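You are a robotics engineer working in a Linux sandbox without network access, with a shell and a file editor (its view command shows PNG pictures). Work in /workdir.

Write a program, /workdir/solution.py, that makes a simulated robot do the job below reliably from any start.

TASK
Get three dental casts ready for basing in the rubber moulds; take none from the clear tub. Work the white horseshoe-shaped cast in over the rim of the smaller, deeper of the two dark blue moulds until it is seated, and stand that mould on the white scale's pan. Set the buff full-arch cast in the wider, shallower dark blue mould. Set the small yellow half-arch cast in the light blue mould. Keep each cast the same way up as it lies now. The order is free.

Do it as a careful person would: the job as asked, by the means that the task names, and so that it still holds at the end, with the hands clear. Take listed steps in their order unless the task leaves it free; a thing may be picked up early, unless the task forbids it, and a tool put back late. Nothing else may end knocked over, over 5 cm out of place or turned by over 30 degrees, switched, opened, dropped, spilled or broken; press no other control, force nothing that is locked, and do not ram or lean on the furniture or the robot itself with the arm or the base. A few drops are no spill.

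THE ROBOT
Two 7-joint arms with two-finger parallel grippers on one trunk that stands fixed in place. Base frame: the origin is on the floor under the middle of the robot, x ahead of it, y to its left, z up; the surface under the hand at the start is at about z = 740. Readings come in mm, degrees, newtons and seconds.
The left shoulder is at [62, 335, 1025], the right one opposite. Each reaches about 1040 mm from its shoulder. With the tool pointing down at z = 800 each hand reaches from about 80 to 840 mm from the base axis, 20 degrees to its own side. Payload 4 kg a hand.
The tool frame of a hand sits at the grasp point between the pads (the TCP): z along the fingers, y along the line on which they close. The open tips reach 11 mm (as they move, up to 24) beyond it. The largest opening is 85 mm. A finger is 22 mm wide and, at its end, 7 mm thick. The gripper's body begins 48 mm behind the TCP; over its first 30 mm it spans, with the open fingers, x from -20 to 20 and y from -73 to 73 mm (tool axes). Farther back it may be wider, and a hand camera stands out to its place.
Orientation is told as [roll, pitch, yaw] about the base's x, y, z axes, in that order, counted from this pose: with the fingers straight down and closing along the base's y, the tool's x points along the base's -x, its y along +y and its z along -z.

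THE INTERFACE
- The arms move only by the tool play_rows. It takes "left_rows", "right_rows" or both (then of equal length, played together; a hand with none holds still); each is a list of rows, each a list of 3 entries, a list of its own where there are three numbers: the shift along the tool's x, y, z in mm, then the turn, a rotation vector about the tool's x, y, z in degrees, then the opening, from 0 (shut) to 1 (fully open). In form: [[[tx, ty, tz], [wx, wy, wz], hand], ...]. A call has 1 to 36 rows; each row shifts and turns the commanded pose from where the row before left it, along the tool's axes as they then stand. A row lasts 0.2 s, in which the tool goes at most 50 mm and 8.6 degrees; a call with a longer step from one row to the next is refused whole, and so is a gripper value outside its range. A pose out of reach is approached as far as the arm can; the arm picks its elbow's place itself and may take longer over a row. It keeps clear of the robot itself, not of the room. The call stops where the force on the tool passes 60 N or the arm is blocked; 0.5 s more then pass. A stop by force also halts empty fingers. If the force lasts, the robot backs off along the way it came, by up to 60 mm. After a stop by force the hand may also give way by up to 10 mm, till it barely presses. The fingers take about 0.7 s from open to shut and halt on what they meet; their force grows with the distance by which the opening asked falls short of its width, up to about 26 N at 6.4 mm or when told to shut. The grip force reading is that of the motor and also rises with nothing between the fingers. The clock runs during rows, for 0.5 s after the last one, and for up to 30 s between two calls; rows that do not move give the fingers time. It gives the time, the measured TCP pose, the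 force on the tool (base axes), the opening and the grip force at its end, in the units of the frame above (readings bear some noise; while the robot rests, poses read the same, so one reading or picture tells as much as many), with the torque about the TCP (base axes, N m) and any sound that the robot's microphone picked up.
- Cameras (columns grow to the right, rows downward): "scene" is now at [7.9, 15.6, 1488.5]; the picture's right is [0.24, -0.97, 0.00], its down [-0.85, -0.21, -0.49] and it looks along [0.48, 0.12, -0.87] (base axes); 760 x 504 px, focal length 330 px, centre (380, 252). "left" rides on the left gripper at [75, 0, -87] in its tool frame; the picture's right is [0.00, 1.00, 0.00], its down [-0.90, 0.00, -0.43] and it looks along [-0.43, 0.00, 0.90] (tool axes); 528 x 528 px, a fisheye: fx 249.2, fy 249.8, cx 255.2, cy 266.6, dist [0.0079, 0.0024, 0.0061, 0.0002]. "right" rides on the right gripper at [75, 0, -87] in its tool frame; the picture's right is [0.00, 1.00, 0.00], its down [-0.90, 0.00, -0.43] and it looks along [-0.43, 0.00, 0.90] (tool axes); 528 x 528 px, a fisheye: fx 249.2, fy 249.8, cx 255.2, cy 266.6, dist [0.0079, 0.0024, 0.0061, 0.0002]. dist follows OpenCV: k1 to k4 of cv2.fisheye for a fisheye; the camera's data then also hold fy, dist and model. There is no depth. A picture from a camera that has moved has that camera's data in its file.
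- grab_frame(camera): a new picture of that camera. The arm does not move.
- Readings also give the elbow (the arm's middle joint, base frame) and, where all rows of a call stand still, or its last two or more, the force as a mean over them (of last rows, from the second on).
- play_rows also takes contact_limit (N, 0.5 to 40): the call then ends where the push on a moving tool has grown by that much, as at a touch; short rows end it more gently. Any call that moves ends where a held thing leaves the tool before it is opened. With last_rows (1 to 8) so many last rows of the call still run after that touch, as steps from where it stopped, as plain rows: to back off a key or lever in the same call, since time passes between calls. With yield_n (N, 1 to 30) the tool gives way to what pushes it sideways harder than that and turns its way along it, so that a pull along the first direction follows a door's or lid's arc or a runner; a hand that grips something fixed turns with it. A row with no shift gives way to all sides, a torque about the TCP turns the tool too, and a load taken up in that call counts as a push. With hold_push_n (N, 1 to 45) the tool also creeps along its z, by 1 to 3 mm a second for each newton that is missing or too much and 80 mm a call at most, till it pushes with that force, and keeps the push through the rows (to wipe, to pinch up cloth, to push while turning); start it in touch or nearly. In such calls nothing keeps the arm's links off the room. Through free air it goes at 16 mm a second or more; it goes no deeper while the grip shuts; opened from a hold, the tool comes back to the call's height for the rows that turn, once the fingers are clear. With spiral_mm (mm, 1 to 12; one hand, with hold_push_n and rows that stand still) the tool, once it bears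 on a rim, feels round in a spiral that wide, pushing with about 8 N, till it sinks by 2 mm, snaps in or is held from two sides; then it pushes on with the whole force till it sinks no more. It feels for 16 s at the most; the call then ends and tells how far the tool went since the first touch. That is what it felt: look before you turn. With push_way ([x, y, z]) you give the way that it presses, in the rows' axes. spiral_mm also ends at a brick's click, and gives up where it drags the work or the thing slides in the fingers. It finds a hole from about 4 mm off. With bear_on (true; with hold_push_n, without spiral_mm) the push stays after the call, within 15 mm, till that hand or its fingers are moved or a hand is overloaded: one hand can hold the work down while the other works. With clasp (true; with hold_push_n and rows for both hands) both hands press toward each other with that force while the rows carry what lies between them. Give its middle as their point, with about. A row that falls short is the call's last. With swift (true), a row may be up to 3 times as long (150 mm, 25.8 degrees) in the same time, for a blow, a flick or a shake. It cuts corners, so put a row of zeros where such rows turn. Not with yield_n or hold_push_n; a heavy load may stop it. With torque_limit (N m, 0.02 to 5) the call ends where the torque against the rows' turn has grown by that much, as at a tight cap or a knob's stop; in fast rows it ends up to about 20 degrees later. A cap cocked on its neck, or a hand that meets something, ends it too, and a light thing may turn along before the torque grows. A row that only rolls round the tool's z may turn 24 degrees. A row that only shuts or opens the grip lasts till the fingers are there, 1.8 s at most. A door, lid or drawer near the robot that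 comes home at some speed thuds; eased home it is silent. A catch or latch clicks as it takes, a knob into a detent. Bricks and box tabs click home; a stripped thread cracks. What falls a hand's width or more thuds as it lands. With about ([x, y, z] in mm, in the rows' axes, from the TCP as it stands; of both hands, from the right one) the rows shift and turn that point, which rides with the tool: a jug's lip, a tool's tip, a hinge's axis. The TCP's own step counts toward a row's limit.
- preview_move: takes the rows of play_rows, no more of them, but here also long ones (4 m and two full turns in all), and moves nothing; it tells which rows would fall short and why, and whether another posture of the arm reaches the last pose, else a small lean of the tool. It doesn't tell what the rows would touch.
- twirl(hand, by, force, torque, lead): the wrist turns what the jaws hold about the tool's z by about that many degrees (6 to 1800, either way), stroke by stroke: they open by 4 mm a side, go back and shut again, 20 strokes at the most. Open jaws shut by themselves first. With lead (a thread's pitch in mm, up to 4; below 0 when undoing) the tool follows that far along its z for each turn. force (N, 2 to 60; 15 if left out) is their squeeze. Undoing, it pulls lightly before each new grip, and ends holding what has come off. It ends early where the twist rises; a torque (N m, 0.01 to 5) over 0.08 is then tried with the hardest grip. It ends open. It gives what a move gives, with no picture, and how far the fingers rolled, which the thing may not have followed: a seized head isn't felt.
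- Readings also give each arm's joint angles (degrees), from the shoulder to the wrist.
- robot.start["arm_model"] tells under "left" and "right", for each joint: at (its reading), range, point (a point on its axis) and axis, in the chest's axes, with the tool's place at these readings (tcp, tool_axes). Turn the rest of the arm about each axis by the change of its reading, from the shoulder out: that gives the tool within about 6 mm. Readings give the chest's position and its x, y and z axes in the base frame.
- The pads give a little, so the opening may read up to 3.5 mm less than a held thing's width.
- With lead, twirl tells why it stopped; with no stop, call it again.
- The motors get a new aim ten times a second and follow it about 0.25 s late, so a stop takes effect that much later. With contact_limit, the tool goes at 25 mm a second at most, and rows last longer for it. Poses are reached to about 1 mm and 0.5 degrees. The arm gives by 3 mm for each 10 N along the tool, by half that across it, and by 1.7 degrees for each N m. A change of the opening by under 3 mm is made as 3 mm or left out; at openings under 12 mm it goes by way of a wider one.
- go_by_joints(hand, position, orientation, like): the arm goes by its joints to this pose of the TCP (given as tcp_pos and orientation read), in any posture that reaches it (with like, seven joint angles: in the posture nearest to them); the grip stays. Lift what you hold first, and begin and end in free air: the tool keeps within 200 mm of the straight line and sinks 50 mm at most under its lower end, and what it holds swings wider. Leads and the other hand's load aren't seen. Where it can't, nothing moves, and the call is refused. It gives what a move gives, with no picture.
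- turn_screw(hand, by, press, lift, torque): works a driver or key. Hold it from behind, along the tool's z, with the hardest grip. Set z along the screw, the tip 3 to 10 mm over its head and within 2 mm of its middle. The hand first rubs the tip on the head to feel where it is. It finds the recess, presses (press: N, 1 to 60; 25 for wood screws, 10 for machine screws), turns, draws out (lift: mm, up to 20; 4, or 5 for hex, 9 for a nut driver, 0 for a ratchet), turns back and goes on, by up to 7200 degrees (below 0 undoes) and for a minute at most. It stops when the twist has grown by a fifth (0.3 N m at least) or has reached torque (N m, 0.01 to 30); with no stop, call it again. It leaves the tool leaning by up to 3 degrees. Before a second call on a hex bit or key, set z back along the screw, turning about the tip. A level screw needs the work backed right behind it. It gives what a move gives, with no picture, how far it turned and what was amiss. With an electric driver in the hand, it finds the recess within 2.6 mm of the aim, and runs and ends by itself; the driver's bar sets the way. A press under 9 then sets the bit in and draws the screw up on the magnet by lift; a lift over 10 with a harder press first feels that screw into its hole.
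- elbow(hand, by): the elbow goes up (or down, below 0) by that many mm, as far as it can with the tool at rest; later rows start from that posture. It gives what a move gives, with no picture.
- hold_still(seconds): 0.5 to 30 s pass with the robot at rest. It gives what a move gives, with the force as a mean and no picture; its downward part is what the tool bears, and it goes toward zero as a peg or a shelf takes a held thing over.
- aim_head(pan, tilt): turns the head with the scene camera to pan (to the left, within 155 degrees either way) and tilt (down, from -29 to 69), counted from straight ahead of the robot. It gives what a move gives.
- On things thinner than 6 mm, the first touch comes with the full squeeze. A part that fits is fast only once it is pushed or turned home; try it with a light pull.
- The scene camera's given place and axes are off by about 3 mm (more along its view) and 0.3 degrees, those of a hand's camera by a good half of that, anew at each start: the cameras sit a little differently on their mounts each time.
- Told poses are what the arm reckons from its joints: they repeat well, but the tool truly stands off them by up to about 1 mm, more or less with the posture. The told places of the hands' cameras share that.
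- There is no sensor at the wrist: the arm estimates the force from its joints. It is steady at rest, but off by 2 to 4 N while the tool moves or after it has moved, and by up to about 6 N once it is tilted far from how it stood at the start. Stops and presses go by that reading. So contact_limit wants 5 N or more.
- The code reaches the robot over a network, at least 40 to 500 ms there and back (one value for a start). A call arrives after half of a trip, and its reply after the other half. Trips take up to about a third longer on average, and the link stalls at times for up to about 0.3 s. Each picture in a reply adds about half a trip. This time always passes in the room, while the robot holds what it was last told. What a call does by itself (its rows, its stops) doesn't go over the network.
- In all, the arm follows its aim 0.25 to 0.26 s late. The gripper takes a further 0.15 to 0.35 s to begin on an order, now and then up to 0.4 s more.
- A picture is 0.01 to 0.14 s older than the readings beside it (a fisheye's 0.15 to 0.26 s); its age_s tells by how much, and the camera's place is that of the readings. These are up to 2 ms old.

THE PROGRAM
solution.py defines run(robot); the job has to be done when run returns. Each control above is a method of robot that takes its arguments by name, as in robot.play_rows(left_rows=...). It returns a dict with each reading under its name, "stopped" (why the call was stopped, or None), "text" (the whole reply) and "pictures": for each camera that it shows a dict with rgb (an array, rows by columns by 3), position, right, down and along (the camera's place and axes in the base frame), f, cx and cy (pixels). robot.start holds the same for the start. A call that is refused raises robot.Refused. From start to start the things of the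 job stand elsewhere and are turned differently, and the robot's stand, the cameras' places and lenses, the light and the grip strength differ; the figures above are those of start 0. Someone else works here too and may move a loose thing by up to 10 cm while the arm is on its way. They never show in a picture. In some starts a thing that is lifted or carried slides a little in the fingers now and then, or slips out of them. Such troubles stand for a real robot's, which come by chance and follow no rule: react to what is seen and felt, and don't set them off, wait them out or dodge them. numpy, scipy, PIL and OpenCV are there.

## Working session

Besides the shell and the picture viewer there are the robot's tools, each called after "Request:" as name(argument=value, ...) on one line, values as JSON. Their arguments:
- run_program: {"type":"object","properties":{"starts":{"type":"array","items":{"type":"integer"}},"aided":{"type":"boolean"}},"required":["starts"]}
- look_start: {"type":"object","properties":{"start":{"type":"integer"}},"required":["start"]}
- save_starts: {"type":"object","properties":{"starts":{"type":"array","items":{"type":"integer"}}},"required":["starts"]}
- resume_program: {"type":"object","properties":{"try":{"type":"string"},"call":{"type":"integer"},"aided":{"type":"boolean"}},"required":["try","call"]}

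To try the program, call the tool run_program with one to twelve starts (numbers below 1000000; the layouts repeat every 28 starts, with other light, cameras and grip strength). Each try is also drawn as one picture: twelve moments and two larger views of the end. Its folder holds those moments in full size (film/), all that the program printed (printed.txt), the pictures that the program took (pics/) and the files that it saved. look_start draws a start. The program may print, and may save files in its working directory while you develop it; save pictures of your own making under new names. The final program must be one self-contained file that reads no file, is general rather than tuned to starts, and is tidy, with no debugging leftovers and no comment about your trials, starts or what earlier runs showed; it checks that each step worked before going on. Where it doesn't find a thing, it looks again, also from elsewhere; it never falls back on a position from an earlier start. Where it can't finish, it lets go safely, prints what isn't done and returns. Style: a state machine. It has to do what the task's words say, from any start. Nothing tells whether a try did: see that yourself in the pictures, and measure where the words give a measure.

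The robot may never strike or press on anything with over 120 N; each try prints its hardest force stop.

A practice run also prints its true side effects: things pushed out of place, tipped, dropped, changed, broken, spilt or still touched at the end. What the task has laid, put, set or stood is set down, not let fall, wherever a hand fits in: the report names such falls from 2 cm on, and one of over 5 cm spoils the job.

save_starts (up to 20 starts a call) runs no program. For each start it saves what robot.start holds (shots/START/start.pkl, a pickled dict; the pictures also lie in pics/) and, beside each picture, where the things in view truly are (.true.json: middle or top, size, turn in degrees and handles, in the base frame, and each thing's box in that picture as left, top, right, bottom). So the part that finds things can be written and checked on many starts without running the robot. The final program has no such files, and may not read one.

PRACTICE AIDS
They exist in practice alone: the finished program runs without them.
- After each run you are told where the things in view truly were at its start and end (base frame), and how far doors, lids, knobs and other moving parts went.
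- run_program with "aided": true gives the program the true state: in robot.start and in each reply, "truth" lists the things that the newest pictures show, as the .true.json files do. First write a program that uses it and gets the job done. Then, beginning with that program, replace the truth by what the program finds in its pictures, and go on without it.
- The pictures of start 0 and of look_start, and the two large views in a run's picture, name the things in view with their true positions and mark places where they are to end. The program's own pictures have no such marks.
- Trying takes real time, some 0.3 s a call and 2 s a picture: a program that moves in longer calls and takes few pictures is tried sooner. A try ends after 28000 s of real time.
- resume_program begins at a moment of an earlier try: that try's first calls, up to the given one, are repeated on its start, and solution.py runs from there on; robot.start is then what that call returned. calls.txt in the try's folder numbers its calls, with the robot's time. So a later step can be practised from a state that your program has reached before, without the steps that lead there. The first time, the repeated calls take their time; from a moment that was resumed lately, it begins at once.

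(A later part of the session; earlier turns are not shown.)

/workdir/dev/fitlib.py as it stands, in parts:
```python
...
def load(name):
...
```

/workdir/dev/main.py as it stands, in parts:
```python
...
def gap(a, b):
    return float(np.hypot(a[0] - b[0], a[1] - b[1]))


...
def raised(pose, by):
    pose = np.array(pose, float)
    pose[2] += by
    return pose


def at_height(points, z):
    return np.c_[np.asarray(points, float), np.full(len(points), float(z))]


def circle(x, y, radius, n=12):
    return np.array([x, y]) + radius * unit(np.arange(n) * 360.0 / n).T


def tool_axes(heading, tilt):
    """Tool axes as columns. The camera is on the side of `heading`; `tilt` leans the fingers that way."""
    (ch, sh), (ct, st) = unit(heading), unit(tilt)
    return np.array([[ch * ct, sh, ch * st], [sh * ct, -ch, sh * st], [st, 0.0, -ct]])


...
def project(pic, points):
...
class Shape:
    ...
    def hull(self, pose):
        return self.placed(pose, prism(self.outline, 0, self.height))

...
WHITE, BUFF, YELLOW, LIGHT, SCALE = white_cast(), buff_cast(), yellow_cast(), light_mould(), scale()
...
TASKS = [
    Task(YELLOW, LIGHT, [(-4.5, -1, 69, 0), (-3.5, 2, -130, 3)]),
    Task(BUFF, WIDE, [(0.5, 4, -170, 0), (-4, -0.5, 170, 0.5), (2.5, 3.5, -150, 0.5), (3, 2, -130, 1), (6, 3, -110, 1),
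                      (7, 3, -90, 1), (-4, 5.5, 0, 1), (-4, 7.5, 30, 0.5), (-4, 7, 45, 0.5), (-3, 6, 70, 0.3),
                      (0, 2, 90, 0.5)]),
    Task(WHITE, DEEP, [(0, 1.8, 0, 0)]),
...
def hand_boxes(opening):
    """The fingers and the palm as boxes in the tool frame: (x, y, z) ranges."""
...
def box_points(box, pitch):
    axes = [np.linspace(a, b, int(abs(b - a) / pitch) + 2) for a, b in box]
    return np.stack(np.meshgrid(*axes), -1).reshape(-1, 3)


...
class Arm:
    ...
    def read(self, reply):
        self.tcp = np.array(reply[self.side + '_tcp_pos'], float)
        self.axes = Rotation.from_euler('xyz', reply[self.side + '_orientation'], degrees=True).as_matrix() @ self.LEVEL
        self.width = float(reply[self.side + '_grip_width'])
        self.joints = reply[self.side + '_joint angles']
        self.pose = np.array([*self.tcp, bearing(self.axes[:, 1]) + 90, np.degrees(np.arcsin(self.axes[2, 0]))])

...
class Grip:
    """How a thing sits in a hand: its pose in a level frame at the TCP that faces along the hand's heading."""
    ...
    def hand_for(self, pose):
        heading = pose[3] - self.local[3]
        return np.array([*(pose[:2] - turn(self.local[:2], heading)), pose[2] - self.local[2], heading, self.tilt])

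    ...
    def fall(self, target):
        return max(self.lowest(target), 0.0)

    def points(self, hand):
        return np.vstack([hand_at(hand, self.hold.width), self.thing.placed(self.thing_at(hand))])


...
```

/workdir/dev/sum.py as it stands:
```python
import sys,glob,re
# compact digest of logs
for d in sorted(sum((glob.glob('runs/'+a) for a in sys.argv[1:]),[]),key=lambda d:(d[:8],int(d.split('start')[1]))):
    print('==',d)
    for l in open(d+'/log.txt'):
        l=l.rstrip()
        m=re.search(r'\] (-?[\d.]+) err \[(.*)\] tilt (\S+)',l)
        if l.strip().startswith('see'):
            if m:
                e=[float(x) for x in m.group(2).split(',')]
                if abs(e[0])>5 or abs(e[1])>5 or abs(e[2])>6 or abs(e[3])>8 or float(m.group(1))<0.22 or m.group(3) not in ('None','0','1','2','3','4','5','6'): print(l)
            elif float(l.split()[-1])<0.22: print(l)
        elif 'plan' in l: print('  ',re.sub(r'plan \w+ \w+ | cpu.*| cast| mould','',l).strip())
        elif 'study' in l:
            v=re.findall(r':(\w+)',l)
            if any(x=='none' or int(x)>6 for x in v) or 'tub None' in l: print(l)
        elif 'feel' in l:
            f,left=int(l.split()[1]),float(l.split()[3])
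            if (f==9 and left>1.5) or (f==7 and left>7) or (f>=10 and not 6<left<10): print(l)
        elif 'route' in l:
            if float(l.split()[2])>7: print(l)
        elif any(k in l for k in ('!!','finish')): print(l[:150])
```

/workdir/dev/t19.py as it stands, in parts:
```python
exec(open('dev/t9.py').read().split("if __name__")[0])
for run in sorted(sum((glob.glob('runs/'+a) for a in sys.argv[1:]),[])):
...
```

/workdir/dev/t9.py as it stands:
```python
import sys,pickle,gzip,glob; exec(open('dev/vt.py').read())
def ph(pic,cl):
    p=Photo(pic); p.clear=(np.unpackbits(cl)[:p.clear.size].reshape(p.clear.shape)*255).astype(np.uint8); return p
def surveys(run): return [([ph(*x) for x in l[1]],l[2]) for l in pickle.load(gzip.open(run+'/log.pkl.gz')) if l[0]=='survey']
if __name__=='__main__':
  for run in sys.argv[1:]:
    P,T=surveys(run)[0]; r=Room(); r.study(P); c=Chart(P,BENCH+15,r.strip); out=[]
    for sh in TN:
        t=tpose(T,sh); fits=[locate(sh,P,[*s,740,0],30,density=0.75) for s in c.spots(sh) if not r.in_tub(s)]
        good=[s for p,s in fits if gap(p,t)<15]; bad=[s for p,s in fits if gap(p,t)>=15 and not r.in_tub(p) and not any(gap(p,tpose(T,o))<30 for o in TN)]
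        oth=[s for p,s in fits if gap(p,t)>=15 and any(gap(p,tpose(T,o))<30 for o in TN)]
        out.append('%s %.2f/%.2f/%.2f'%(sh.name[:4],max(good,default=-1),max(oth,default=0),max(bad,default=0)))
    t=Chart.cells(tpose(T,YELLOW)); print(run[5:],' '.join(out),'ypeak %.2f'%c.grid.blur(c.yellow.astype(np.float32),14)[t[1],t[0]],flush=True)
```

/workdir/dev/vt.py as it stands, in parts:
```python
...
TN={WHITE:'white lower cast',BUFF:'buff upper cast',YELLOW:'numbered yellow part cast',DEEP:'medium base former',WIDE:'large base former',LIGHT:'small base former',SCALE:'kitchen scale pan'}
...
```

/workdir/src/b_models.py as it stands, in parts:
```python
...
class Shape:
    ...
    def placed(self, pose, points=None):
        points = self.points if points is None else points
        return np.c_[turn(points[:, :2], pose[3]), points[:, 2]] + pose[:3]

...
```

Request:
run_program(starts=[0,2,9,21], aided=true)

```text
start 0: the program ran to its end; ended at 371 s after 200 calls; force stops 0; side effects: none; picture: runs/025_start0/film.png
truly, at the start (base frame, mm): white lower cast middle [528.0, 259.0, 752.0], turned -88.0 degrees; medium base former middle [535.0, 158.0, 754.0], turned 111.0 degrees; kitchen scale pan top [558.0, -200.0, 758.0], turned -90.0 degrees; buff upper cast middle [623.0, 306.0, 754.0], turned -78.0 degrees; large base former middle [735.0, -20.0, 750.0], turned 105.0 degrees; numbered yellow part cast middle [418.0, 309.0, 751.0], turned -46.0 degrees; small base former middle [372.0, 29.0, 756.0], turned 99.0 degrees; blue impression tray middle [601.0, 472.0, 782.0], turned 139.0 degrees; white cast scrap middle [542.0, 456.0, 767.0], turned -66.0 degrees; yellow cast scrap middle [591.0, 495.0, 784.0], turned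 -157.0 degrees; yellow cast scrap middle [577.0, 446.0, 774.0], turned -121.0 degrees; yellow cast scrap middle [595.0, 424.0, 778.0], turned -130.0 degrees; yellow cast scrap middle [572.0, 494.0, 772.0], turned -146.0 degrees; buff cast scrap middle [573.0, 467.0, 765.0], turned -144.0 degrees; clear tub middle [603.0, 466.0, 774.0], turned -147.0 degrees; green putty bite block middle [567.0, 482.0, 754.0], turned -147.0 degrees
truly, at the end (base frame, mm): white lower cast middle [552.0, -195.0, 773.0], turned 109.0 degrees; medium base former middle [555.0, -194.0, 772.0], turned 108.0 degrees; kitchen scale pan top [558.0, -200.0, 758.0], turned -90.0 degrees; buff upper cast middle [729.0, -23.0, 758.0], turned -66.0 degrees; large base former middle [735.0, -21.0, 750.0], turned 105.0 degrees; numbered yellow part cast middle [374.0, 24.0, 755.0], turned 173.0 degrees; small base former middle [370.0, 30.0, 756.0], turned 99.0 degrees; hollow printed model middle [406.0, 393.0, 754.0], turned -90.0 degrees; printed arch model middle [438.0, 512.0, 751.0], turned -90.0 degrees; white cast scrap middle [542.0, 456.0, 767.0], turned -66.0 degrees; collet ring middle [438.0, 644.0, 753.0], turned to 0.0 degrees (shut 0.0, open 60.0); handpiece middle [434.0, 648.0, 753.0], turned 53.0 degrees; yellow cast scrap middle [572.0, 494.0, 772.0], turned -146.0 degrees; yellow cast scrap middle [577.0, 446.0, 774.0], turned -121.0 degrees; yellow cast scrap middle [591.0, 495.0, 784.0], turned -157.0 degrees; blue impression tray middle [601.0, 472.0, 782.0], turned 139.0 degrees
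truly, parts that move: collet ring turns from 0 (shut) to 60 (open) degrees: 0 at the start, 0 to 0 on the way, 0 at the end; kitchen scale tare button slides from 0 (shut) to 2 (open) mm: -0 at the start, -0 to -0 on the way, -0 at the end
Setback: let go on purpose
Setback: let go on purpose
Done: the three casts are in their moulds, and the deep mould stands on the scale.

start 2: the program ran to its end; ended at 459 s after 238 calls; force stops 0; side effects: none; picture: runs/025_start2/film.png
truly, at the start (base frame, mm): white lower cast middle [457.0, 288.0, 752.0], turned 8.0 degrees; medium base former middle [589.0, 180.0, 754.0], turned -97.0 degrees; kitchen scale pan top [558.0, -150.0, 758.0], turned -90.0 degrees; buff upper cast middle [716.0, 255.0, 754.0], turned 154.0 degrees; large base former middle [541.0, 68.0, 750.0], turned -178.0 degrees; numbered yellow part cast middle [346.0, 244.0, 751.0], turned 175.0 degrees; small base former middle [355.0, 57.0, 756.0], turned 30.0 degrees; yellow cast scrap middle [595.0, 474.0, 778.0], turned -130.0 degrees; blue impression tray middle [601.0, 521.0, 782.0], turned 139.0 degrees; yellow cast scrap middle [578.0, 495.0, 774.0], turned -121.0 degrees; white cast scrap middle [542.0, 506.0, 767.0], turned -66.0 degrees; yellow cast scrap middle [591.0, 544.0, 784.0], turned -157.0 degrees; buff cast scrap middle [574.0, 517.0, 765.0], turned -144.0 degrees; yellow upper cast middle [585.0, 483.0, 757.0], turned 33.0 degrees; yellow cast scrap middle [572.0, 544.0, 772.0], turned -146.0 degrees; clear tub middle [604.0, 515.0, 774.0], turned -148.0 degrees
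truly, at the end (base frame, mm): white lower cast middle [552.0, -149.0, 773.0], turned 89.0 degrees; medium base former middle [554.0, -149.0, 772.0], turned 90.0 degrees; kitchen scale pan top [558.0, -150.0, 758.0], turned -90.0 degrees; buff upper cast middle [546.0, 71.0, 758.0], turned 25.0 degrees; large base former middle [541.0, 68.0, 750.0], turned -179.0 degrees; numbered yellow part cast middle [350.0, 59.0, 755.0], turned 98.0 degrees; small base former middle [354.0, 60.0, 756.0], turned 29.0 degrees; hollow printed model middle [406.0, 443.0, 754.0], turned -90.0 degrees; printed arch model middle [438.0, 562.0, 751.0], turned -90.0 degrees; white cast scrap middle [542.0, 506.0, 767.0], turned -66.0 degrees; yellow cast scrap middle [578.0, 495.0, 774.0], turned -121.0 degrees; yellow cast scrap middle [572.0, 544.0, 772.0], turned -146.0 degrees; buff cast scrap middle [574.0, 517.0, 765.0], turned -144.0 degrees; blue impression tray middle [601.0, 521.0, 782.0], turned 139.0 degrees; yellow cast scrap middle [595.0, 474.0, 778.0], turned -130.0 degrees; yellow cast scrap middle [591.0, 544.0, 784.0], turned -157.0 degrees
truly, parts that move: kitchen scale tare button slides from 0 (shut) to 2 (open) mm: -0 at the start, -0 to -0 on the way, -0 at the end; collet ring turns from 0 (shut) to 60 (open) degrees: 0 at the start, 0 to 0 on the way, 0 at the end
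Setback: let go on purpose
Setback: let go on purpose
Setback: the left arm was stopped: stopped in row 5 (left hand): the held thing left the tool; the commanded pose is now the measured one
Setback: let go on purpose
Done: the three casts are in their moulds, and the deep mould stands on the scale.

start 9: the program ran to its end; ended at 716 s after 332 calls; force stops 0; side effects: none; picture: runs/025_start9/film.png
truly, at the start (base frame, mm): white lower cast middle [418.0, 274.0, 752.0], turned 64.0 degrees; medium base former middle [571.0, 134.0, 754.0], turned 175.0 degrees; kitchen scale pan top [558.0, -200.0, 758.0], turned -90.0 degrees; buff upper cast middle [792.0, 404.0, 754.0], turned -87.0 degrees; large base former middle [701.0, -29.0, 750.0], turned 56.0 degrees; numbered yellow part cast middle [522.0, 247.0, 751.0], turned 20.0 degrees; small base former middle [365.0, 25.0, 756.0], turned 160.0 degrees; yellow cast scrap middle [595.0, 424.0, 778.0], turned -130.0 degrees; yellow cast scrap middle [577.0, 446.0, 774.0], turned -121.0 degrees; white cast scrap middle [542.0, 456.0, 767.0], turned -66.0 degrees; blue impression tray middle [601.0, 472.0, 782.0], turned 139.0 degrees; yellow upper cast middle [585.0, 433.0, 757.0], turned 33.0 degrees; buff cast scrap middle [573.0, 467.0, 765.0], turned -144.0 degrees; hollow printed model middle [406.0, 393.0, 754.0], turned -90.0 degrees; yellow cast scrap middle [591.0, 495.0, 784.0], turned -157.0 degrees; kitchen scale middle [540.0, -200.0, 749.0], turned -90.0 degrees
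truly, at the end (base frame, mm): white lower cast middle [558.0, -196.0, 773.0], turned 114.0 degrees; medium base former middle [558.0, -197.0, 772.0], turned 107.0 degrees; kitchen scale pan top [558.0, -200.0, 758.0], turned -90.0 degrees; buff upper cast middle [696.0, -27.0, 758.0], turned -111.0 degrees; large base former middle [699.0, -30.0, 750.0], turned 58.0 degrees; numbered yellow part cast middle [365.0, 29.0, 755.0], turned -120.0 degrees; small base former middle [365.0, 25.0, 756.0], turned 160.0 degrees; hollow printed model middle [406.0, 393.0, 754.0], turned -90.0 degrees; printed arch model middle [438.0, 512.0, 751.0], turned -90.0 degrees; white cast scrap middle [542.0, 456.0, 767.0], turned -66.0 degrees; collet ring middle [438.0, 644.0, 753.0], turned to 0.0 degrees (shut 0.0, open 60.0); handpiece middle [434.0, 648.0, 753.0], turned 53.0 degrees; yellow cast scrap middle [572.0, 494.0, 772.0], turned -146.0 degrees; yellow cast scrap middle [577.0, 446.0, 774.0], turned -121.0 degrees; yellow cast scrap middle [591.0, 495.0, 784.0], turned -157.0 degrees; blue impression tray middle [601.0, 472.0, 782.0], turned 139.0 degrees
truly, parts that move: collet ring turns from 0 (shut) to 60 (open) degrees: 0 at the start, 0 to 0 on the way, 0 at the end; kitchen scale tare button slides from 0 (shut) to 2 (open) mm: -0 at the start, -0 to -0 on the way, -0 at the end
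Setback: let go on purpose
Setback: let go on purpose
Setback: the right arm was stopped: stopped in row 12 (right hand): the held thing left the tool; the commanded pose is now the measured one
Setback: let go on purpose
Setback: the white cast is not where it was seen
Setback: the left arm was stopped: stopped in row 10 (left hand): the held thing left the tool; the commanded pose is now the measured one
Setback: let go on purpose
Done: the three casts are in their moulds, and the deep mould stands on the scale.

start 21: the program ran to its end; ended at 838 s after 406 calls; force stops 0; side effects: none; picture: runs/025_start21/film.png
truly, at the start (base frame, mm): white lower cast middle [461.0, 320.0, 752.0], turned 169.0 degrees; medium base former middle [391.0, 226.0, 754.0], turned -86.0 degrees; kitchen scale pan top [608.0, -200.0, 758.0], turned -90.0 degrees; buff upper cast middle [792.0, 224.0, 754.0], turned -118.0 degrees; large base former middle [679.0, -16.0, 750.0], turned -172.0 degrees; numbered yellow part cast middle [669.0, 126.0, 751.0], turned -2.0 degrees; small base former middle [511.0, -26.0, 756.0], turned -46.0 degrees; kitchen scale middle [590.0, -200.0, 749.0], turned -90.0 degrees; kitchen scale tare button middle [504.0, -255.0, 759.0], slid to -0.0 (shut 0.0, open 2.0); hollow printed model middle [456.0, 393.0, 754.0], turned -90.0 degrees; white cast scrap middle [592.0, 456.0, 767.0], turned -66.0 degrees; yellow cast scrap middle [645.0, 424.0, 778.0], turned -130.0 degrees; yellow cast scrap middle [628.0, 445.0, 774.0], turned -121.0 degrees; blue impression tray middle [651.0, 471.0, 782.0], turned 139.0 degrees; printed arch model middle [488.0, 512.0, 751.0], turned -90.0 degrees; yellow upper cast middle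 [635.0, 433.0, 757.0], turned 33.0 degrees
truly, at the end (base frame, mm): white lower cast middle [602.0, -198.0, 773.0], turned 106.0 degrees; medium base former middle [605.0, -197.0, 772.0], turned 106.0 degrees; kitchen scale pan top [608.0, -200.0, 758.0], turned -90.0 degrees; buff upper cast middle [681.0, -21.0, 758.0], turned -104.0 degrees; large base former middle [679.0, -16.0, 750.0], turned -172.0 degrees; numbered yellow part cast middle [511.0, -15.0, 755.0], turned 29.0 degrees; small base former middle [511.0, -21.0, 756.0], turned -42.0 degrees; hollow printed model middle [456.0, 393.0, 754.0], turned -90.0 degrees; printed arch model middle [488.0, 512.0, 751.0], turned -90.0 degrees; collet ring middle [488.0, 644.0, 753.0], turned to 0.0 degrees (shut 0.0, open 60.0); handpiece middle [484.0, 648.0, 753.0], turned 53.0 degrees; white cast scrap middle [592.0, 456.0, 767.0], turned -66.0 degrees; kitchen scale tare button middle [504.0, -255.0, 759.0], slid to -0.0 (shut 0.0, open 2.0); yellow cast scrap middle [622.0, 494.0, 772.0], turned -146.0 degrees; yellow cast scrap middle [628.0, 445.0, 774.0], turned -121.0 degrees; buff cast scrap middle [624.0, 467.0, 765.0], turned -144.0 degrees
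truly, parts that move: kitchen scale tare button slides from 0 (shut) to 2 (open) mm: -0 at the start, -0 to -0 on the way, -0 at the end; collet ring turns from 0 (shut) to 60 (open) degrees: 0 at the start, 0 to 0 on the way, 0 at the end
Setback: let go on purpose
Setback: the right arm fell short of its goal
Setback: the yellow cast meets something before its seat
Setback: let go on purpose
Setback: the deep mould is not where it was seen
Setback: let go on purpose
Done: the three casts are in their moulds, and the deep mould stands on the scale.
```

```bash
cd /workdir && python3 dev/sum.py '025_start21' | cut -c1-160 | head -90
```

```text
== runs/025_start21
   yellow: left tilt 0 dir 0/2 cost 1.3 -> light blue [506.0, -26.0, 744.0, 23.0]
  !! SABOTAGE ('YELLOW', 14, 0, 0, 0)
    see 48 yellow cast  [508.1, -22.1, 744.0, 49.5] 0.27 err [3.1, 4.9, 11.0, 146.5] tilt 110
  !! lying -110 [508.1, -20.8, 744.0, 51.8] 0.49 err [3.1, 6.2, 11.0, 148.8] tilt 110
   yellow: right tilt 0 dir 87/14 cost 6.5 -> None [540.0, 120.0, 740.0, -60.0]
    see 52 yellow cast  [502.2, -28.2, 744.0, -127.5] 0.4 err [-2.8, -1.2, 11.0, -30.5] tilt 110
  !! lying 156 [505.6, -25.5, 744.0, 61.9] 0.41 err [0.6, 1.5, 11.0, 158.9] tilt 110
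   yellow: right tilt 0 dir 82/14 cost 6.8 -> None [540.0, 120.0, 740.0, -60.0]
    see 55 yellow cast  [503.9, -27.0, 744.0, -124.5] 0.36 err [-1.1, 0.0, 11.0, -27.5] tilt 110
  !! lying -110 [508.5, -28.0, 744.0, -124.5] 0.39 err [3.5, -1.0, 11.0, -27.5] tilt 110
   yellow: right tilt 0 dir 87/14 cost 6.6 -> None [540.0, 120.0, 740.0, -180.0]
    see 58 yellow cast  [503.1, -28.2, 744.0, -127.5] 0.41 err [-1.9, -1.2, 11.0, -30.5] tilt 110
  !! lying 156 [506.1, -25.5, 744.0, 61.5] 0.4 err [1.1, 1.5, 11.0, 158.5] tilt 110
   yellow: right tilt 0 dir 82/14 cost 6.6 -> None [540.0, 120.0, 740.0, -60.0]
    see 61 yellow cast  [503.5, -27.5, 744.0, -127.5] 0.37 err [-1.5, -0.5, 11.0, -30.5] tilt 110
  !! lying -110 [508.3, -28.0, 744.0, -124.9] 0.38 err [3.3, -1.0, 11.0, -27.9] tilt 110
   yellow: right tilt 0 dir 87/14 cost 6.6 -> None [540.0, 120.0, 740.0, -180.0]
    see 64 yellow cast  [503.0, -27.9, 744.0, -128.2] 0.39 err [-2.0, -0.9, 11.0, -31.2] tilt 110
  !! lying 156 [506.4, -25.1, 744.0, 61.5] 0.4 err [1.4, 1.9, 11.0, 158.5] tilt 110
   yellow: right tilt 0 dir 82/14 cost 6.6 -> None [540.0, 120.0, 740.0, -60.0]
    see 67 yellow cast  [503.8, -27.7, 744.0, -127.5] 0.37 err [-1.2, -0.7, 11.0, -30.5] tilt 110
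  !! lying 156 [507.1, -25.1, 744.0, 61.5] 0.38 err [2.1, 1.9, 11.0, 158.5] tilt 110
    feel 9 left 2.45 F [0.2, 0.2, 4.6] w 83.3
  !! Setback('the right arm fell short of its goal')
    feel 7 left 21.8 F [-1.8, -1.3, 0.2] w 31.5 touch
    study whit:1 buff:2 yell:7 deep:3 wide:3 ligh:3 scal:4 tub [668.0, 470.0]
    see 95 yellow cast  [497.2, -9.9, 744.0, 34.5] 0.25 err [-4.8, 12.1, 11.0, 146.5] tilt 110
  !! lying -110 [506.0, -16.7, 744.0, 37.1] 0.46 err [4.0, 5.3, 11.0, 149.1] tilt 110
   yellow: left tilt 10 dir 87/14 cost 6.8 -> None [540.0, 120.0, 740.0, -120.0]
    see 98 yellow cast  [497.5, -18.1, 744.0, -144.0] 0.32 err [-4.5, 3.9, 11.0, -32.0] tilt 110
  !! lying -110 [502.4, -18.9, 744.0, 44.2] 0.5 err [0.4, 3.1, 11.0, 156.2] tilt 110
    see 104 light blue mould  [515.0, -21.2, 785.0, -42.2] 0.27 err [4.0, 2.8, 45.0, 0.8] tilt 0
    feel 7 left 22.31 F [2.2, 0.4, 0.0] w 64.4 touch
    see 111 yellow cast  [544.4, 119.7, 740.0, 51.0] 0.36 err [4.4, -2.3, 11.0, -30.0] tilt 110
  !! lying -110 [539.1, 119.7, 740.0, -122.6] 0.6 err [-0.9, -2.3, 11.0, 156.4] tilt 110
   yellow: left tilt 18 dir 87/2 cost 0.8 -> None [540.0, 120.0, 762.0, -60.0, -35.0]
    see 114 yellow cast  [543.9, 120.8, 740.0, 44.6] 0.31 err [3.9, -1.2, 11.0, -36.4] tilt 110
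  !! lying -110 [539.2, 120.1, 740.0, -123.0] 0.59 err [-0.8, -1.9, 11.0, 156.0] tilt 110
    feel 7 left 15.2 F [1.7, 1.5, -1.5] w 64.4 touch
   yellow: left tilt 10 dir 98/2 cost 4.3 -> light blue [510.0, -22.0, 744.0, 26.0]
    feel 7 left 8.81 F [2.3, -0.6, 0.5] w 65.1 touch
    feel 7 left 8.81 F [3.1, 1.6, 0.3] w 65.1 touch
    feel 7 left 9.21 F [2.2, 1.0, -0.6] w 65.1 touch
    feel 7 left 8.41 F [2.9, 1.7, -0.3] w 65.1 touch
  !! Setback('the yellow cast meets something before its seat')
    feel 7 left 11.8 F [3.3, 0.7, 0.9] w 65.1 touch
   yellow: right tilt 10 dir 0/2 cost 4.7 -> light blue [505.0, -22.0, 744.0, 27.0]
    see 195 yellow cast HAND [509.6, -23.1, 782.7, 29.5] 0.55 err [2.6, -4.1, -6.3, -1.5] tilt 0
   buff: left tilt 18 dir 22/13 cost 1.9 -> wide [680.0, -23.0, 744.0, -102.0]
   white: left tilt 0 dir 0/14 cost 2.7 -> deep [392.0, 224.0, 743.0, -86.0]
    see 228 deep mould  [399.5, 194.1, 740.0, -158.1] 0.11 err [-5.5, 21.1, 0.0, -73.1] tilt 0
  !! SABOTAGE ('WHITE', 8, 6, 0, 0)
    see 251 white cast  [411.9, 179.3, 743.0, -74.2] 0.22 err [-0.1, 9.3, 6.0, 5.8] tilt 25
  !! leaning white cast [415.5, 170.5, 740.0, -27.0] err [3.5, 0.5, 3.0, 53.0] tilt 25
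   white: right tilt 0 dir 90/31 cost 6.5 -> None [540.0, 120.0, 740.0, -180.0]
    see 261 deep mould  [418.3, 182.4, 785.0, -100.1] 0.27 err [-7.7, -3.6, 45.0, -2.1] tilt 0
    feel 7 left 37.96 F [-1.9, 0.0, -1.0] w 11.5 touch
    see 268 white cast  [536.0, 100.4, 740.0, 122.2] 0.21 err [-1.0, 0.4, 0.0, 13.2] tilt 0
   white: right tilt 0 dir 0/14 cost 4.5 -> deep [410.0, 171.0, 743.0, -84.0]
   deep: right tilt 0 dir 90/10 cost 0.5 -> scale [604.0, -199.0, 758.0, 91.0]
  !! Setback('the deep mould is not where it was seen')
    study whit:4 buff:4 yell:5 deep:none wide:3 ligh:4 scal:2 tub [668.0, 470.0]
   deep: right tilt 10 dir 90/10 cost 3.2 -> scale [607.0, -196.0, 758.0, 105.0]
    see 341 deep mould HAND [603.9, -201.2, 789.7, 70.5] 0.47 err [-4.1, -4.2, 3.7, -34.5] tilt 0
  !! SABOTAGE ('DEEP', -60, 50, 0, 0)
   deep: left tilt 18 dir 90/10 cost 11.8 -> None [540.0, 120.0, 740.0, -120.0]
    feel 7 left 18.51 F [2.7, 0.2, -0.6] w 74.3 touch
   deep: left tilt 18 dir 90/10 cost 5.3 -> scale [604.0, -201.0, 758.0, 105.0]
    feel 7 left 18.11 F [2.6, 0.1, 0.7] w 74.3 touch
finish 406 t 838
```

```bash
cd /workdir && python3 dev/sum.py '025_start9' | cut -c1-160 | head -60
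```

```text
== runs/025_start9
   yellow: left tilt 0 dir 0/2 cost 1.4 -> light blue [371.0, 28.0, 744.0, -131.0]
  !! SABOTAGE ('YELLOW', 0, -25, 0, 0)
   buff: left tilt 25 dir 22/13 cost 2.4 -> wide [700.0, -26.0, 744.0, -114.0]
  !! SABOTAGE ('BUFF', -45, 0, 0, 0)
  !! leaning buff cast [701.9, 21.1, 740.0, 86.6] err [-13.1, -14.9, 1.0, -150.4] tilt 28
    study whit:2 buff:20 yell:6 deep:1 wide:2 ligh:5 scal:4 tub [618.0, 474.0]
   buff: right tilt 18 dir 90/23 cost 7.8 -> None [500.0, 160.0, 740.0, -30.0]
    see 86 wide mould  [696.4, -40.4, 785.0, 77.1] 0.15 err [-2.6, -10.4, 45.0, 19.1] tilt 0
  !! Setback('the right arm was stopped: stopped in row 12 (right hand): the held thing left the tool; the commanded pose is now the measured one')
   buff: left tilt 10 dir -14/14 cost 1.1 -> wide [698.0, -25.0, 744.0, -112.0]
   white: left tilt 0 dir 0/14 cost 3.5 -> deep [562.0, 38.0, 743.0, 174.0]
    see 132 white cast HAND [546.8, -38.7, 782.9, -174.3] 0.16 err [-8.2, 3.3, 0.9, 11.7] tilt 0
  !! SABOTAGE ('WHITE', 0, -40, 0, 0)
  !! leaning white cast [555.8, 62.8, 740.0, 79.4] err [-12.2, -22.2, 1.0, -91.6] tilt 50
    study whit:25 buff:3 yell:5 deep:2 wide:3 ligh:3 scal:3 tub [612.0, 486.0]
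   white: right tilt 0 dir 90/31 cost 6.5 -> None [480.0, 180.0, 740.0, -60.0]
  !! Setback('the white cast is not where it was seen')
    study whit:none buff:1 yell:7 deep:3 wide:3 ligh:5 scal:4 tub [618.0, 474.0]
  !! leaning white cast [561.4, 59.0, 740.0, 71.1] err [-6.6, -26.0, 1.0, -99.9] tilt 50
    study whit:27 buff:2 yell:5 deep:2 wide:3 ligh:4 scal:5 tub [614.0, 480.0]
   white: left tilt 10 dir 90/31 cost 7.8 -> None [480.0, 180.0, 740.0, -120.0]
    see 195 deep mould  [569.5, 40.9, 785.0, 175.5] 0.21 err [8.5, 2.9, 45.0, 1.5] tilt 0
    feel 7 left 37.64 F [0.3, 0.0, 0.6] w 66.0 touch
   white: left tilt 10 dir 0/14 cost 4.4 -> deep [562.0, 35.0, 743.0, 175.0]
  !! Setback('the left arm was stopped: stopped in row 10 (left hand): the held thing left the tool; the commanded pose is now the measured one')
   white: left tilt 0 dir 0/14 cost 7.4 -> deep [562.0, 36.0, 743.0, 174.0]
    see 239 white cast HAND [577.2, 144.3, 784.3, 172.8] 0.21 err [2.2, -0.7, 0.3, -1.2] tilt 0
    see 241 white cast HAND [562.2, 30.5, 780.1, 169.8] 0.31 err [2.2, -6.5, 0.1, -4.2] tilt 0
   deep: right tilt 0 dir 90/10 cost 0.5 -> scale [560.0, -198.0, 758.0, 90.0]
  !! SABOTAGE ('DEEP', 0, -75, 0, 0)
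    study whit:2 buff:1 yell:7 deep:2 wide:2 ligh:5 scal:3 tub [618.0, 472.0]
   deep: right tilt 10 dir 90/10 cost 9.2 -> None [560.0, 100.0, 740.0, -180.0]
    feel 7 left 11.79 F [0.1, -0.5, 0.7] w 73.9 touch
   deep: left tilt 10 dir 90/10 cost 2.8 -> scale [561.0, -200.0, 758.0, 105.0]
    feel 7 left 17.19 F [0.5, 1.1, 2.7] w 74.2 touch
finish 332 t 715
```

```bash
cd /workdir && awk '/plan deep/{f=1} f' runs/025_start21/log.txt | cut -c1-150 | head -44; echo ....; awk '/turn_over/{f=1} f' runs/025_start21/log.txt | cut -c1-150 | head -30; echo ....; awk '/SABOTAGE \(.WHITE/{f=1} f' runs/025_start9/log.txt | cut -c1-150 | head -14; cat dev/fits.py
```

```text
    plan deep mould deep mould: right tilt 0 dir 90/10 cost 0.5 -> scale [604.0, -199.0, 758.0, 91.0] cpu 0.0
approach 296 t 613
    see 299 deep mould  [428.1, 184.2, 740.0, -95.3] 0.39 err [0.1, -3.8, 0.0, 3.7] tilt 0
  !! Setback('the deep mould is not where it was seen')
recover 299 t 619 w 85.1 j [40, 62, -37, 58, 34, 69, 10]
survey 300 t 621
    study whit:4 buff:4 yell:5 deep:none wide:3 ligh:4 scal:2 tub [668.0, 470.0]
survey 316 t 651
    study whit:5 buff:3 yell:4 deep:3 wide:3 ligh:3 scal:4 tub [666.0, 472.0]
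    plan deep mould deep mould: right tilt 10 dir 90/10 cost 3.2 -> scale [607.0, -196.0, 758.0, 105.0] cpu 0.0
approach 331 t 685
    see 334 deep mould  [426.7, 185.0, 740.0, -99.5] 0.49 err [-1.3, -3.0, 0.0, -0.5] tilt 0
grasp 334 t 698 w 85.1 j [32, 58, -44, 73, 40, 54, 2]
    feel 9 left -0.22 F [-1.1, 0.2, -1.2] w 85.1 
    shut 74.3 34.1
    see 338 deep mould  [426.0, 184.8, 740.0, -97.6] 0.44 err [-0.0, -3.2, 0.0, 1.4] tilt 0
carry 339 t 706 w 74.3 j [32, 58, -43, 72, 39, 54, 3]
    see 341 deep mould HAND [603.9, -201.2, 789.7, 70.5] 0.47 err [-4.1, -4.2, 3.7, -34.5] tilt 0
    see 341 scale  [504.6, -198.6, 740.0, -88.5] 0.56 err [0.6, 1.4, 0.0, 1.5] tilt None
  !! SABOTAGE ('DEEP', -60, 50, 0, 0)
recover 343 t 717 w 84.9 j [6, 41, -10, 97, 23, 38, -70]
survey 344 t 718
    study whit:4 buff:2 yell:4 deep:3 wide:2 ligh:2 scal:4 tub [666.0, 478.0]
    plan deep mould deep mould: left tilt 18 dir 90/10 cost 11.8 -> None [540.0, 120.0, 740.0, -120.0] cpu 0.4
approach 360 t 745
    see 363 deep mould  [579.1, -258.3, 758.0, 141.4] 0.67 err [0.1, 2.7, 0.0, 0.4] tilt 0
grasp 363 t 760 w 85.1 j [52, 66, 9, 37, -6, 60, -8]
    feel 9 left 0.64 F [3.2, 0.0, 0.7] w 85.1 
    shut 74.3 34.0
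    see 367 deep mould  [581.1, -257.4, 758.0, 140.7] 0.66 err [0.1, 2.6, 0.0, -1.3] tilt 0
carry 368 t 769 w 74.3 j [53, 66, 11, 38, -8, 59, -8]
    see 370 deep mould HAND [540.3, 119.4, 785.0, -119.3] 0.74 err [-2.7, -0.6, 0.0, -0.3] tilt 0
lower 370 t 773
    feel 7 left 18.51 F [2.7, 0.2, -0.6] w 74.3 touch
refind 374 t 781
    see 375 deep mould  [540.1, 119.5, 740.0, -119.2] 0.73 err [-2.9, -0.5, 0.0, -0.2] tilt 0
    plan deep mould deep mould: left tilt 18 dir 90/10 cost 5.3 -> scale [604.0, -201.0, 758.0, 105.0] cpu 0.0
approach 375 t 781
    see 378 deep mould  [540.4, 119.5, 740.0, -119.5] 0.72 err [-2.6, -0.5, 0.0, -0.5] tilt 0
grasp 378 t 785 w 82.8 j [59, 51, 43, 90, -19, 49, -76]
    feel 9 left 0.24 F [3.3, 1.7, -0.6] w 82.8 
    shut 74.3 32.5
    see 382 deep mould  [539.0, 119.8, 740.0, -119.5] 0.7 err [-3.0, -1.2, 0.0, -0.5] tilt 0
carry 383 t 794 w 74.3 j [58, 51, 43, 90, -18, 49, -76]
....
turn_over 119 t 262
    feel 7 left 15.2 F [1.7, 1.5, -1.5] w 64.4 touch
refind 125 t 276
    see 126 yellow cast  [542.7, 117.1, 740.0, -67.1] 0.6 err [0.7, 3.1, 0.0, -1.1] tilt 0
    plan yellow cast yellow cast: left tilt 10 dir 98/2 cost 4.3 -> light blue mould [510.0, -22.0, 744.0, 26.0] cpu 0.0
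approach 126 t 276
    see 129 yellow cast  [541.3, 118.4, 740.0, -66.8] 0.56 err [-0.7, 4.4, 0.0, -0.8] tilt 0
grasp 129 t 281 w 82.8 j [8, 43, -20, 96, 13, 36, 28]
    feel 9 left 0.31 F [1.9, 2.0, 2.1] w 82.8 
    shut 65.1 34.0
    see 133 yellow cast  [542.2, 119.6, 740.0, -65.8] 0.49 err [-0.8, 3.6, 0.0, -0.8] tilt 0
carry 134 t 290 w 65.1 j [8, 43, -19, 96, 12, 36, 27]
    see 136 yellow cast HAND [428.0, -78.5, 785.2, 25.6] 0.58 err [-4.0, -0.5, 0.2, -1.4] tilt 0
    see 136 light blue mould  [509.7, -23.6, 740.0, -43.6] 0.55 err [-1.3, 0.4, 0.0, -0.6] tilt 0
lower 136 t 294
    see 138 yellow cast HAND [505.1, -20.9, 785.5, 25.3] 0.56 err [-4.9, -0.9, 0.5, -0.7] tilt 0
    see 138 light blue mould  [509.4, -23.1, 740.0, -43.3] 0.69 err [-1.6, 0.9, 0.0, -0.3] tilt 0
    feel 7 left 8.81 F [2.3, -0.6, 0.5] w 65.1 touch
carry 141 t 303 w 65.1 j [55, 48, 22, 82, -9, 50, -67]
    see 143 yellow cast HAND [422.5, -76.2, 785.6, 24.6] 0.58 err [-4.5, -0.2, 0.6, -1.4] tilt 0
    see 143 light blue mould  [509.4, -23.1, 740.0, -43.2] 0.54 err [-1.6, -0.1, 0.0, -0.2] tilt 0
lower 143 t 305
    see 145 yellow cast HAND [505.3, -21.2, 784.6, 25.8] 0.57 err [-4.7, -1.2, -0.4, -0.2] tilt 0
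    see 145 light blue mould  [508.9, -22.5, 740.0, -42.9] 0.68 err [-2.1, 0.5, 0.0, 0.1] tilt 0
    feel 7 left 8.81 F [3.1, 1.6, 0.3] w 65.1 touch
carry 148 t 314 w 65.1 j [55, 48, 22, 81, -9, 50, -67]
    see 150 yellow cast HAND [423.0, -75.9, 784.2, 25.5] 0.58 err [-4.0, -0.9, 0.2, -0.5] tilt 0
    see 150 light blue mould  [508.8, -22.2, 740.0, -44.0] 0.54 err [-1.2, -0.2, 0.0, -2.0] tilt 0
lower 150 t 316
    see 152 yellow cast HAND [504.6, -20.8, 785.2, 24.9] 0.57 err [-4.4, -0.8, 0.2, -0.1] tilt 0
....
  !! SABOTAGE ('WHITE', 0, -40, 0, 0)
recover 134 t 305 w 74.9 j [46, 51, 34, 78, -30, 60, -91]
survey 135 t 306
  !! leaning white cast [555.8, 62.8, 740.0, 79.4] err [-12.2, -22.2, 1.0, -91.6] tilt 50
    study whit:25 buff:3 yell:5 deep:2 wide:3 ligh:3 scal:3 tub [612.0, 486.0]
    plan white cast white cast: right tilt 0 dir 90/31 cost 6.5 -> None [480.0, 180.0, 740.0, -60.0] cpu 1.2
approach 151 t 335
    see 154 deep mould  [559.0, 41.3, 740.0, 175.0] 0.36 err [-2.0, 3.3, 0.0, -0.0] tilt 0
  !! Setback('the white cast is not where it was seen')
recover 154 t 350 w 85.1 j [39, 55, 2, 58, -2, 67, 42]
survey 155 t 352
    study whit:none buff:1 yell:7 deep:3 wide:3 ligh:5 scal:4 tub [618.0, 474.0]
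survey 171 t 383
  !! leaning white cast [561.4, 59.0, 740.0, 71.1] err [-6.6, -26.0, 1.0, -99.9] tilt 50
import sys,pickle; exec(open('dev/vt.py').read())
# usage: fits.py RUN idxexpr [half]  -> top-down patches of logged fits with outlines
L=[l for l in pickle.load(__import__('gzip').open('runs/%s/log.pkl.gz'%sys.argv[1])) if l[0]=='fit']
SH={s.name:s for s in TN}
idx=eval('np.r_['+sys.argv[2]+']'); half=int(sys.argv[3]) if len(sys.argv)>3 else 65
ims=[]
for i in idx:
    if i>=len(L): break
    _,n,pic,cl,g,p,s,t,fh=L[i]; sh=SH[n]; ph=Photo(pic); ph.clear=(np.unpackbits(cl)[:ph.clear.size].reshape(ph.clear.shape)*255).astype(np.uint8)
    pa=Patch(ph,p,p[2]+0.6*sh.height,half,155/half); im=(255*(pa.rgb/255)**0.7).astype(np.uint8)[...,::-1].copy()
    im[pa.clear==0]//=2
    pts=pa.pixels(sh.placed(p,at_height(sh.outline,sh.rim or 7)))
    for q in pts: cv2.circle(im,tuple(q.round().astype(int).tolist()),1,(0,0,255),-1)
    im=cv2.resize(im[::-1],(310,310)); cv2.putText(im,'%d %s %.2f%s'%(i,n[:10],s,' H' if fh else ''),(3,14),0,0.5,(0,255,255),1); ims.append(im)
while len(ims)>5 and len(ims)%5: ims.append(ims[0]*0)
cv2.imwrite('view/a.png',np.vstack([np.hstack(ims[i:i+5]) for i in range(0,len(ims),5)])); print(len(L))
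```

```bash
cd /workdir && cat > dev/t20.py <<'EOF'
# t20.py run name z x y ... -> raw crops of logged fits whose pose matches (x,y)
exec(open('dev/t9.py').read().split("if __name__")[0])
ims=[]
for a in sys.argv[1:]:
    run,name,x,y=a.split(':'); L=[l for l in pickle.load(gzip.open('runs/'+run+'/log.pkl.gz')) if l[0]=='fit' and l[1].startswith(name)]
    l=min(L,key=lambda l:gap(l[5],[float(x),float(y)])); sh=[s for s in TN if s.name==l[1]][0]
    pic=l[2]; c=project(pic,l[5][None,:3]+[0,0,15])[0].round().astype(int); im=cv2.copyMakeBorder(pic['rgb'],200,200,200,200,0)[c[1]+70:c[1]+330,c[0]+70:c[0]+330,::-1]
    im=cv2.resize((255*(im/255.)**0.7).astype(np.uint8),None,fx=2,fy=2,interpolation=cv2.INTER_CUBIC)
    for q in project(pic,sh.placed(l[5],at_height(sh.outline,sh.rim or 7))): cv2.circle(im,tuple(((q-c+130)*2).round().astype(int).tolist()),2,(0,0,255),-1)
    cv2.putText(im,'%s %.2f'%(name,l[6]),(3,18),0,0.6,(0,255,255),1); ims.append(im)
cv2.imwrite('view/a.png',np.hstack(ims))
EOF
python3 dev/t20.py 025_start21:light:509.4:-23.1 025_start21:deep:428.1:184.2 025_start21:deep:603.9:-201.2
```

```text
(no output)
```

View /workdir/view/a.png

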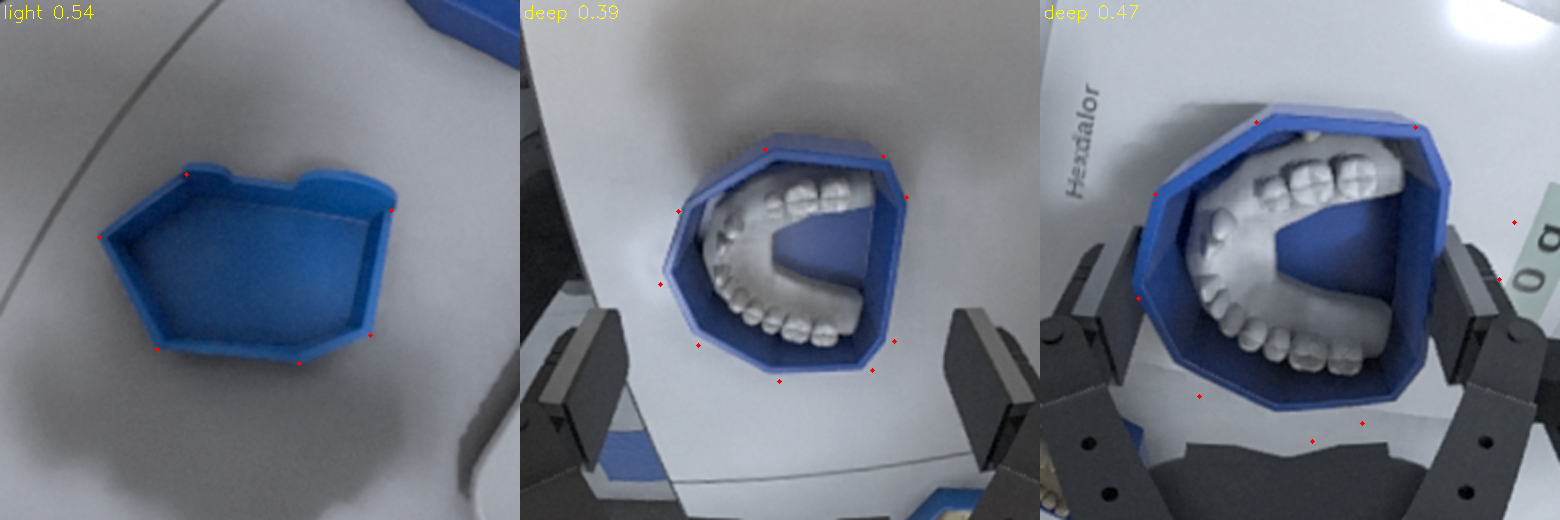

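```bash
cd /workdir && cat > dev/t21.py <<'EOF'
import types; exec(open('dev/main.py').read())
from scipy.spatial import ConvexHull, cKDTree
def dense(pts):
    h=ConvexHull(pts); lo,hi=pts.min(0),pts.max(0); g=box_points(list(zip(lo,hi)),1.0); return g[(g@h.equations[:,:3].T+h.equations[:,3]).max(1)<0.3]
ears=np.vstack([dense(LIGHT.points[p]) for p,_ in LIGHT.parts[1:]]); T=cKDTree(ears)
for seat in TASKS[0].seats:
  for hold in YELLOW.holds:
    for flip in (0,180):
        out=[]
        for tilt in (0,10,18,25,35):
            g=Grip(None,YELLOW,hold,flip,tilt); s=np.array([seat[0],seat[1],4,seat[2]]); h=raised(g.hand_for(s),g.fall(LIGHT))
            d=[]
            for op in (hold.width,hold.width+8):
                P=np.vstack([box_points(b,2) for b in hand_boxes(op)[:6]]); d.append(T.query(h[:3]+P@tool_axes(*h[3:]).T)[0].min())
            out.append('t%d %.0f/%.0f fall %.0f'%(tilt,*d,g.fall(LIGHT)))
        print(seat[2],hold.direction,flip,' | '.join(out))
  print('cast to ears',T.query(np.vstack([dense(YELLOW.placed(s)[p]) for p,_ in YELLOW.parts[:2]])+[0,0,12])[0].min(), 'cast to wall',min(cv2.pointPolygonTest(LIGHT.outline.astype(np.float32),tuple(p[:2]),True) for p in YELLOW.hull(s).tolist()))
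EOF
python3 dev/t21.py; grep -h -B1 -A1 "feel 7" runs/0{19,20,24,25}*/log.txt | grep -A1 "light blue" | grep feel | awk '{print $4}' | tr '\n' ' '
```

```text
69 0 0 t0 3/0 fall 12 | t10 3/0 fall 12 | t18 3/0 fall 12 | t25 3/1 fall 12 | t35 3/2 fall 12
69 0 180 t0 3/0 fall 12 | t10 2/0 fall 12 | t18 1/0 fall 12 | t25 1/0 fall 12 | t35 2/3 fall 12
69 98 0 t0 0/0 fall 12 | t10 0/0 fall 12 | t18 2/2 fall 12 | t25 2/2 fall 12 | t35 0/1 fall 12
69 98 180 t0 0/0 fall 12 | t10 0/0 fall 12 | t18 0/0 fall 12 | t25 0/0 fall 12 | t35 0/1 fall 12
cast to ears 7.478290736144143 cast to wall 8.957354153135407
-130 0 0 t0 0/0 fall 12 | t10 0/0 fall 12 | t18 0/0 fall 12 | t25 0/0 fall 12 | t35 0/0 fall 12
-130 0 180 t0 0/0 fall 12 | t10 0/0 fall 12 | t18 0/0 fall 12 | t25 0/0 fall 12 | t35 0/0 fall 12
-130 98 0 t0 16/18 fall 12 | t10 14/17 fall 12 | t18 12/16 fall 12 | t25 13/16 fall 12 | t35 14/17 fall 12
-130 98 180 t0 16/18 fall 12 | t10 18/20 fall 12 | t18 20/22 fall 12 | t25 19/21 fall 12 | t35 14/17 fall 12
cast to ears 5.93614926748959 cast to wall 8.100715949594111
0.17 -0.08 -0.33 0.37 0.35 -0.23 -0.13 -0.43 -0.43 0.07 0.27 -0.13 -0.23 -0.63 -0.93 -0.33 -1.03 -0.05 -0.43 -0.53 -0.33 8.81 8.81 9.21 8.41 -0.68 
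```

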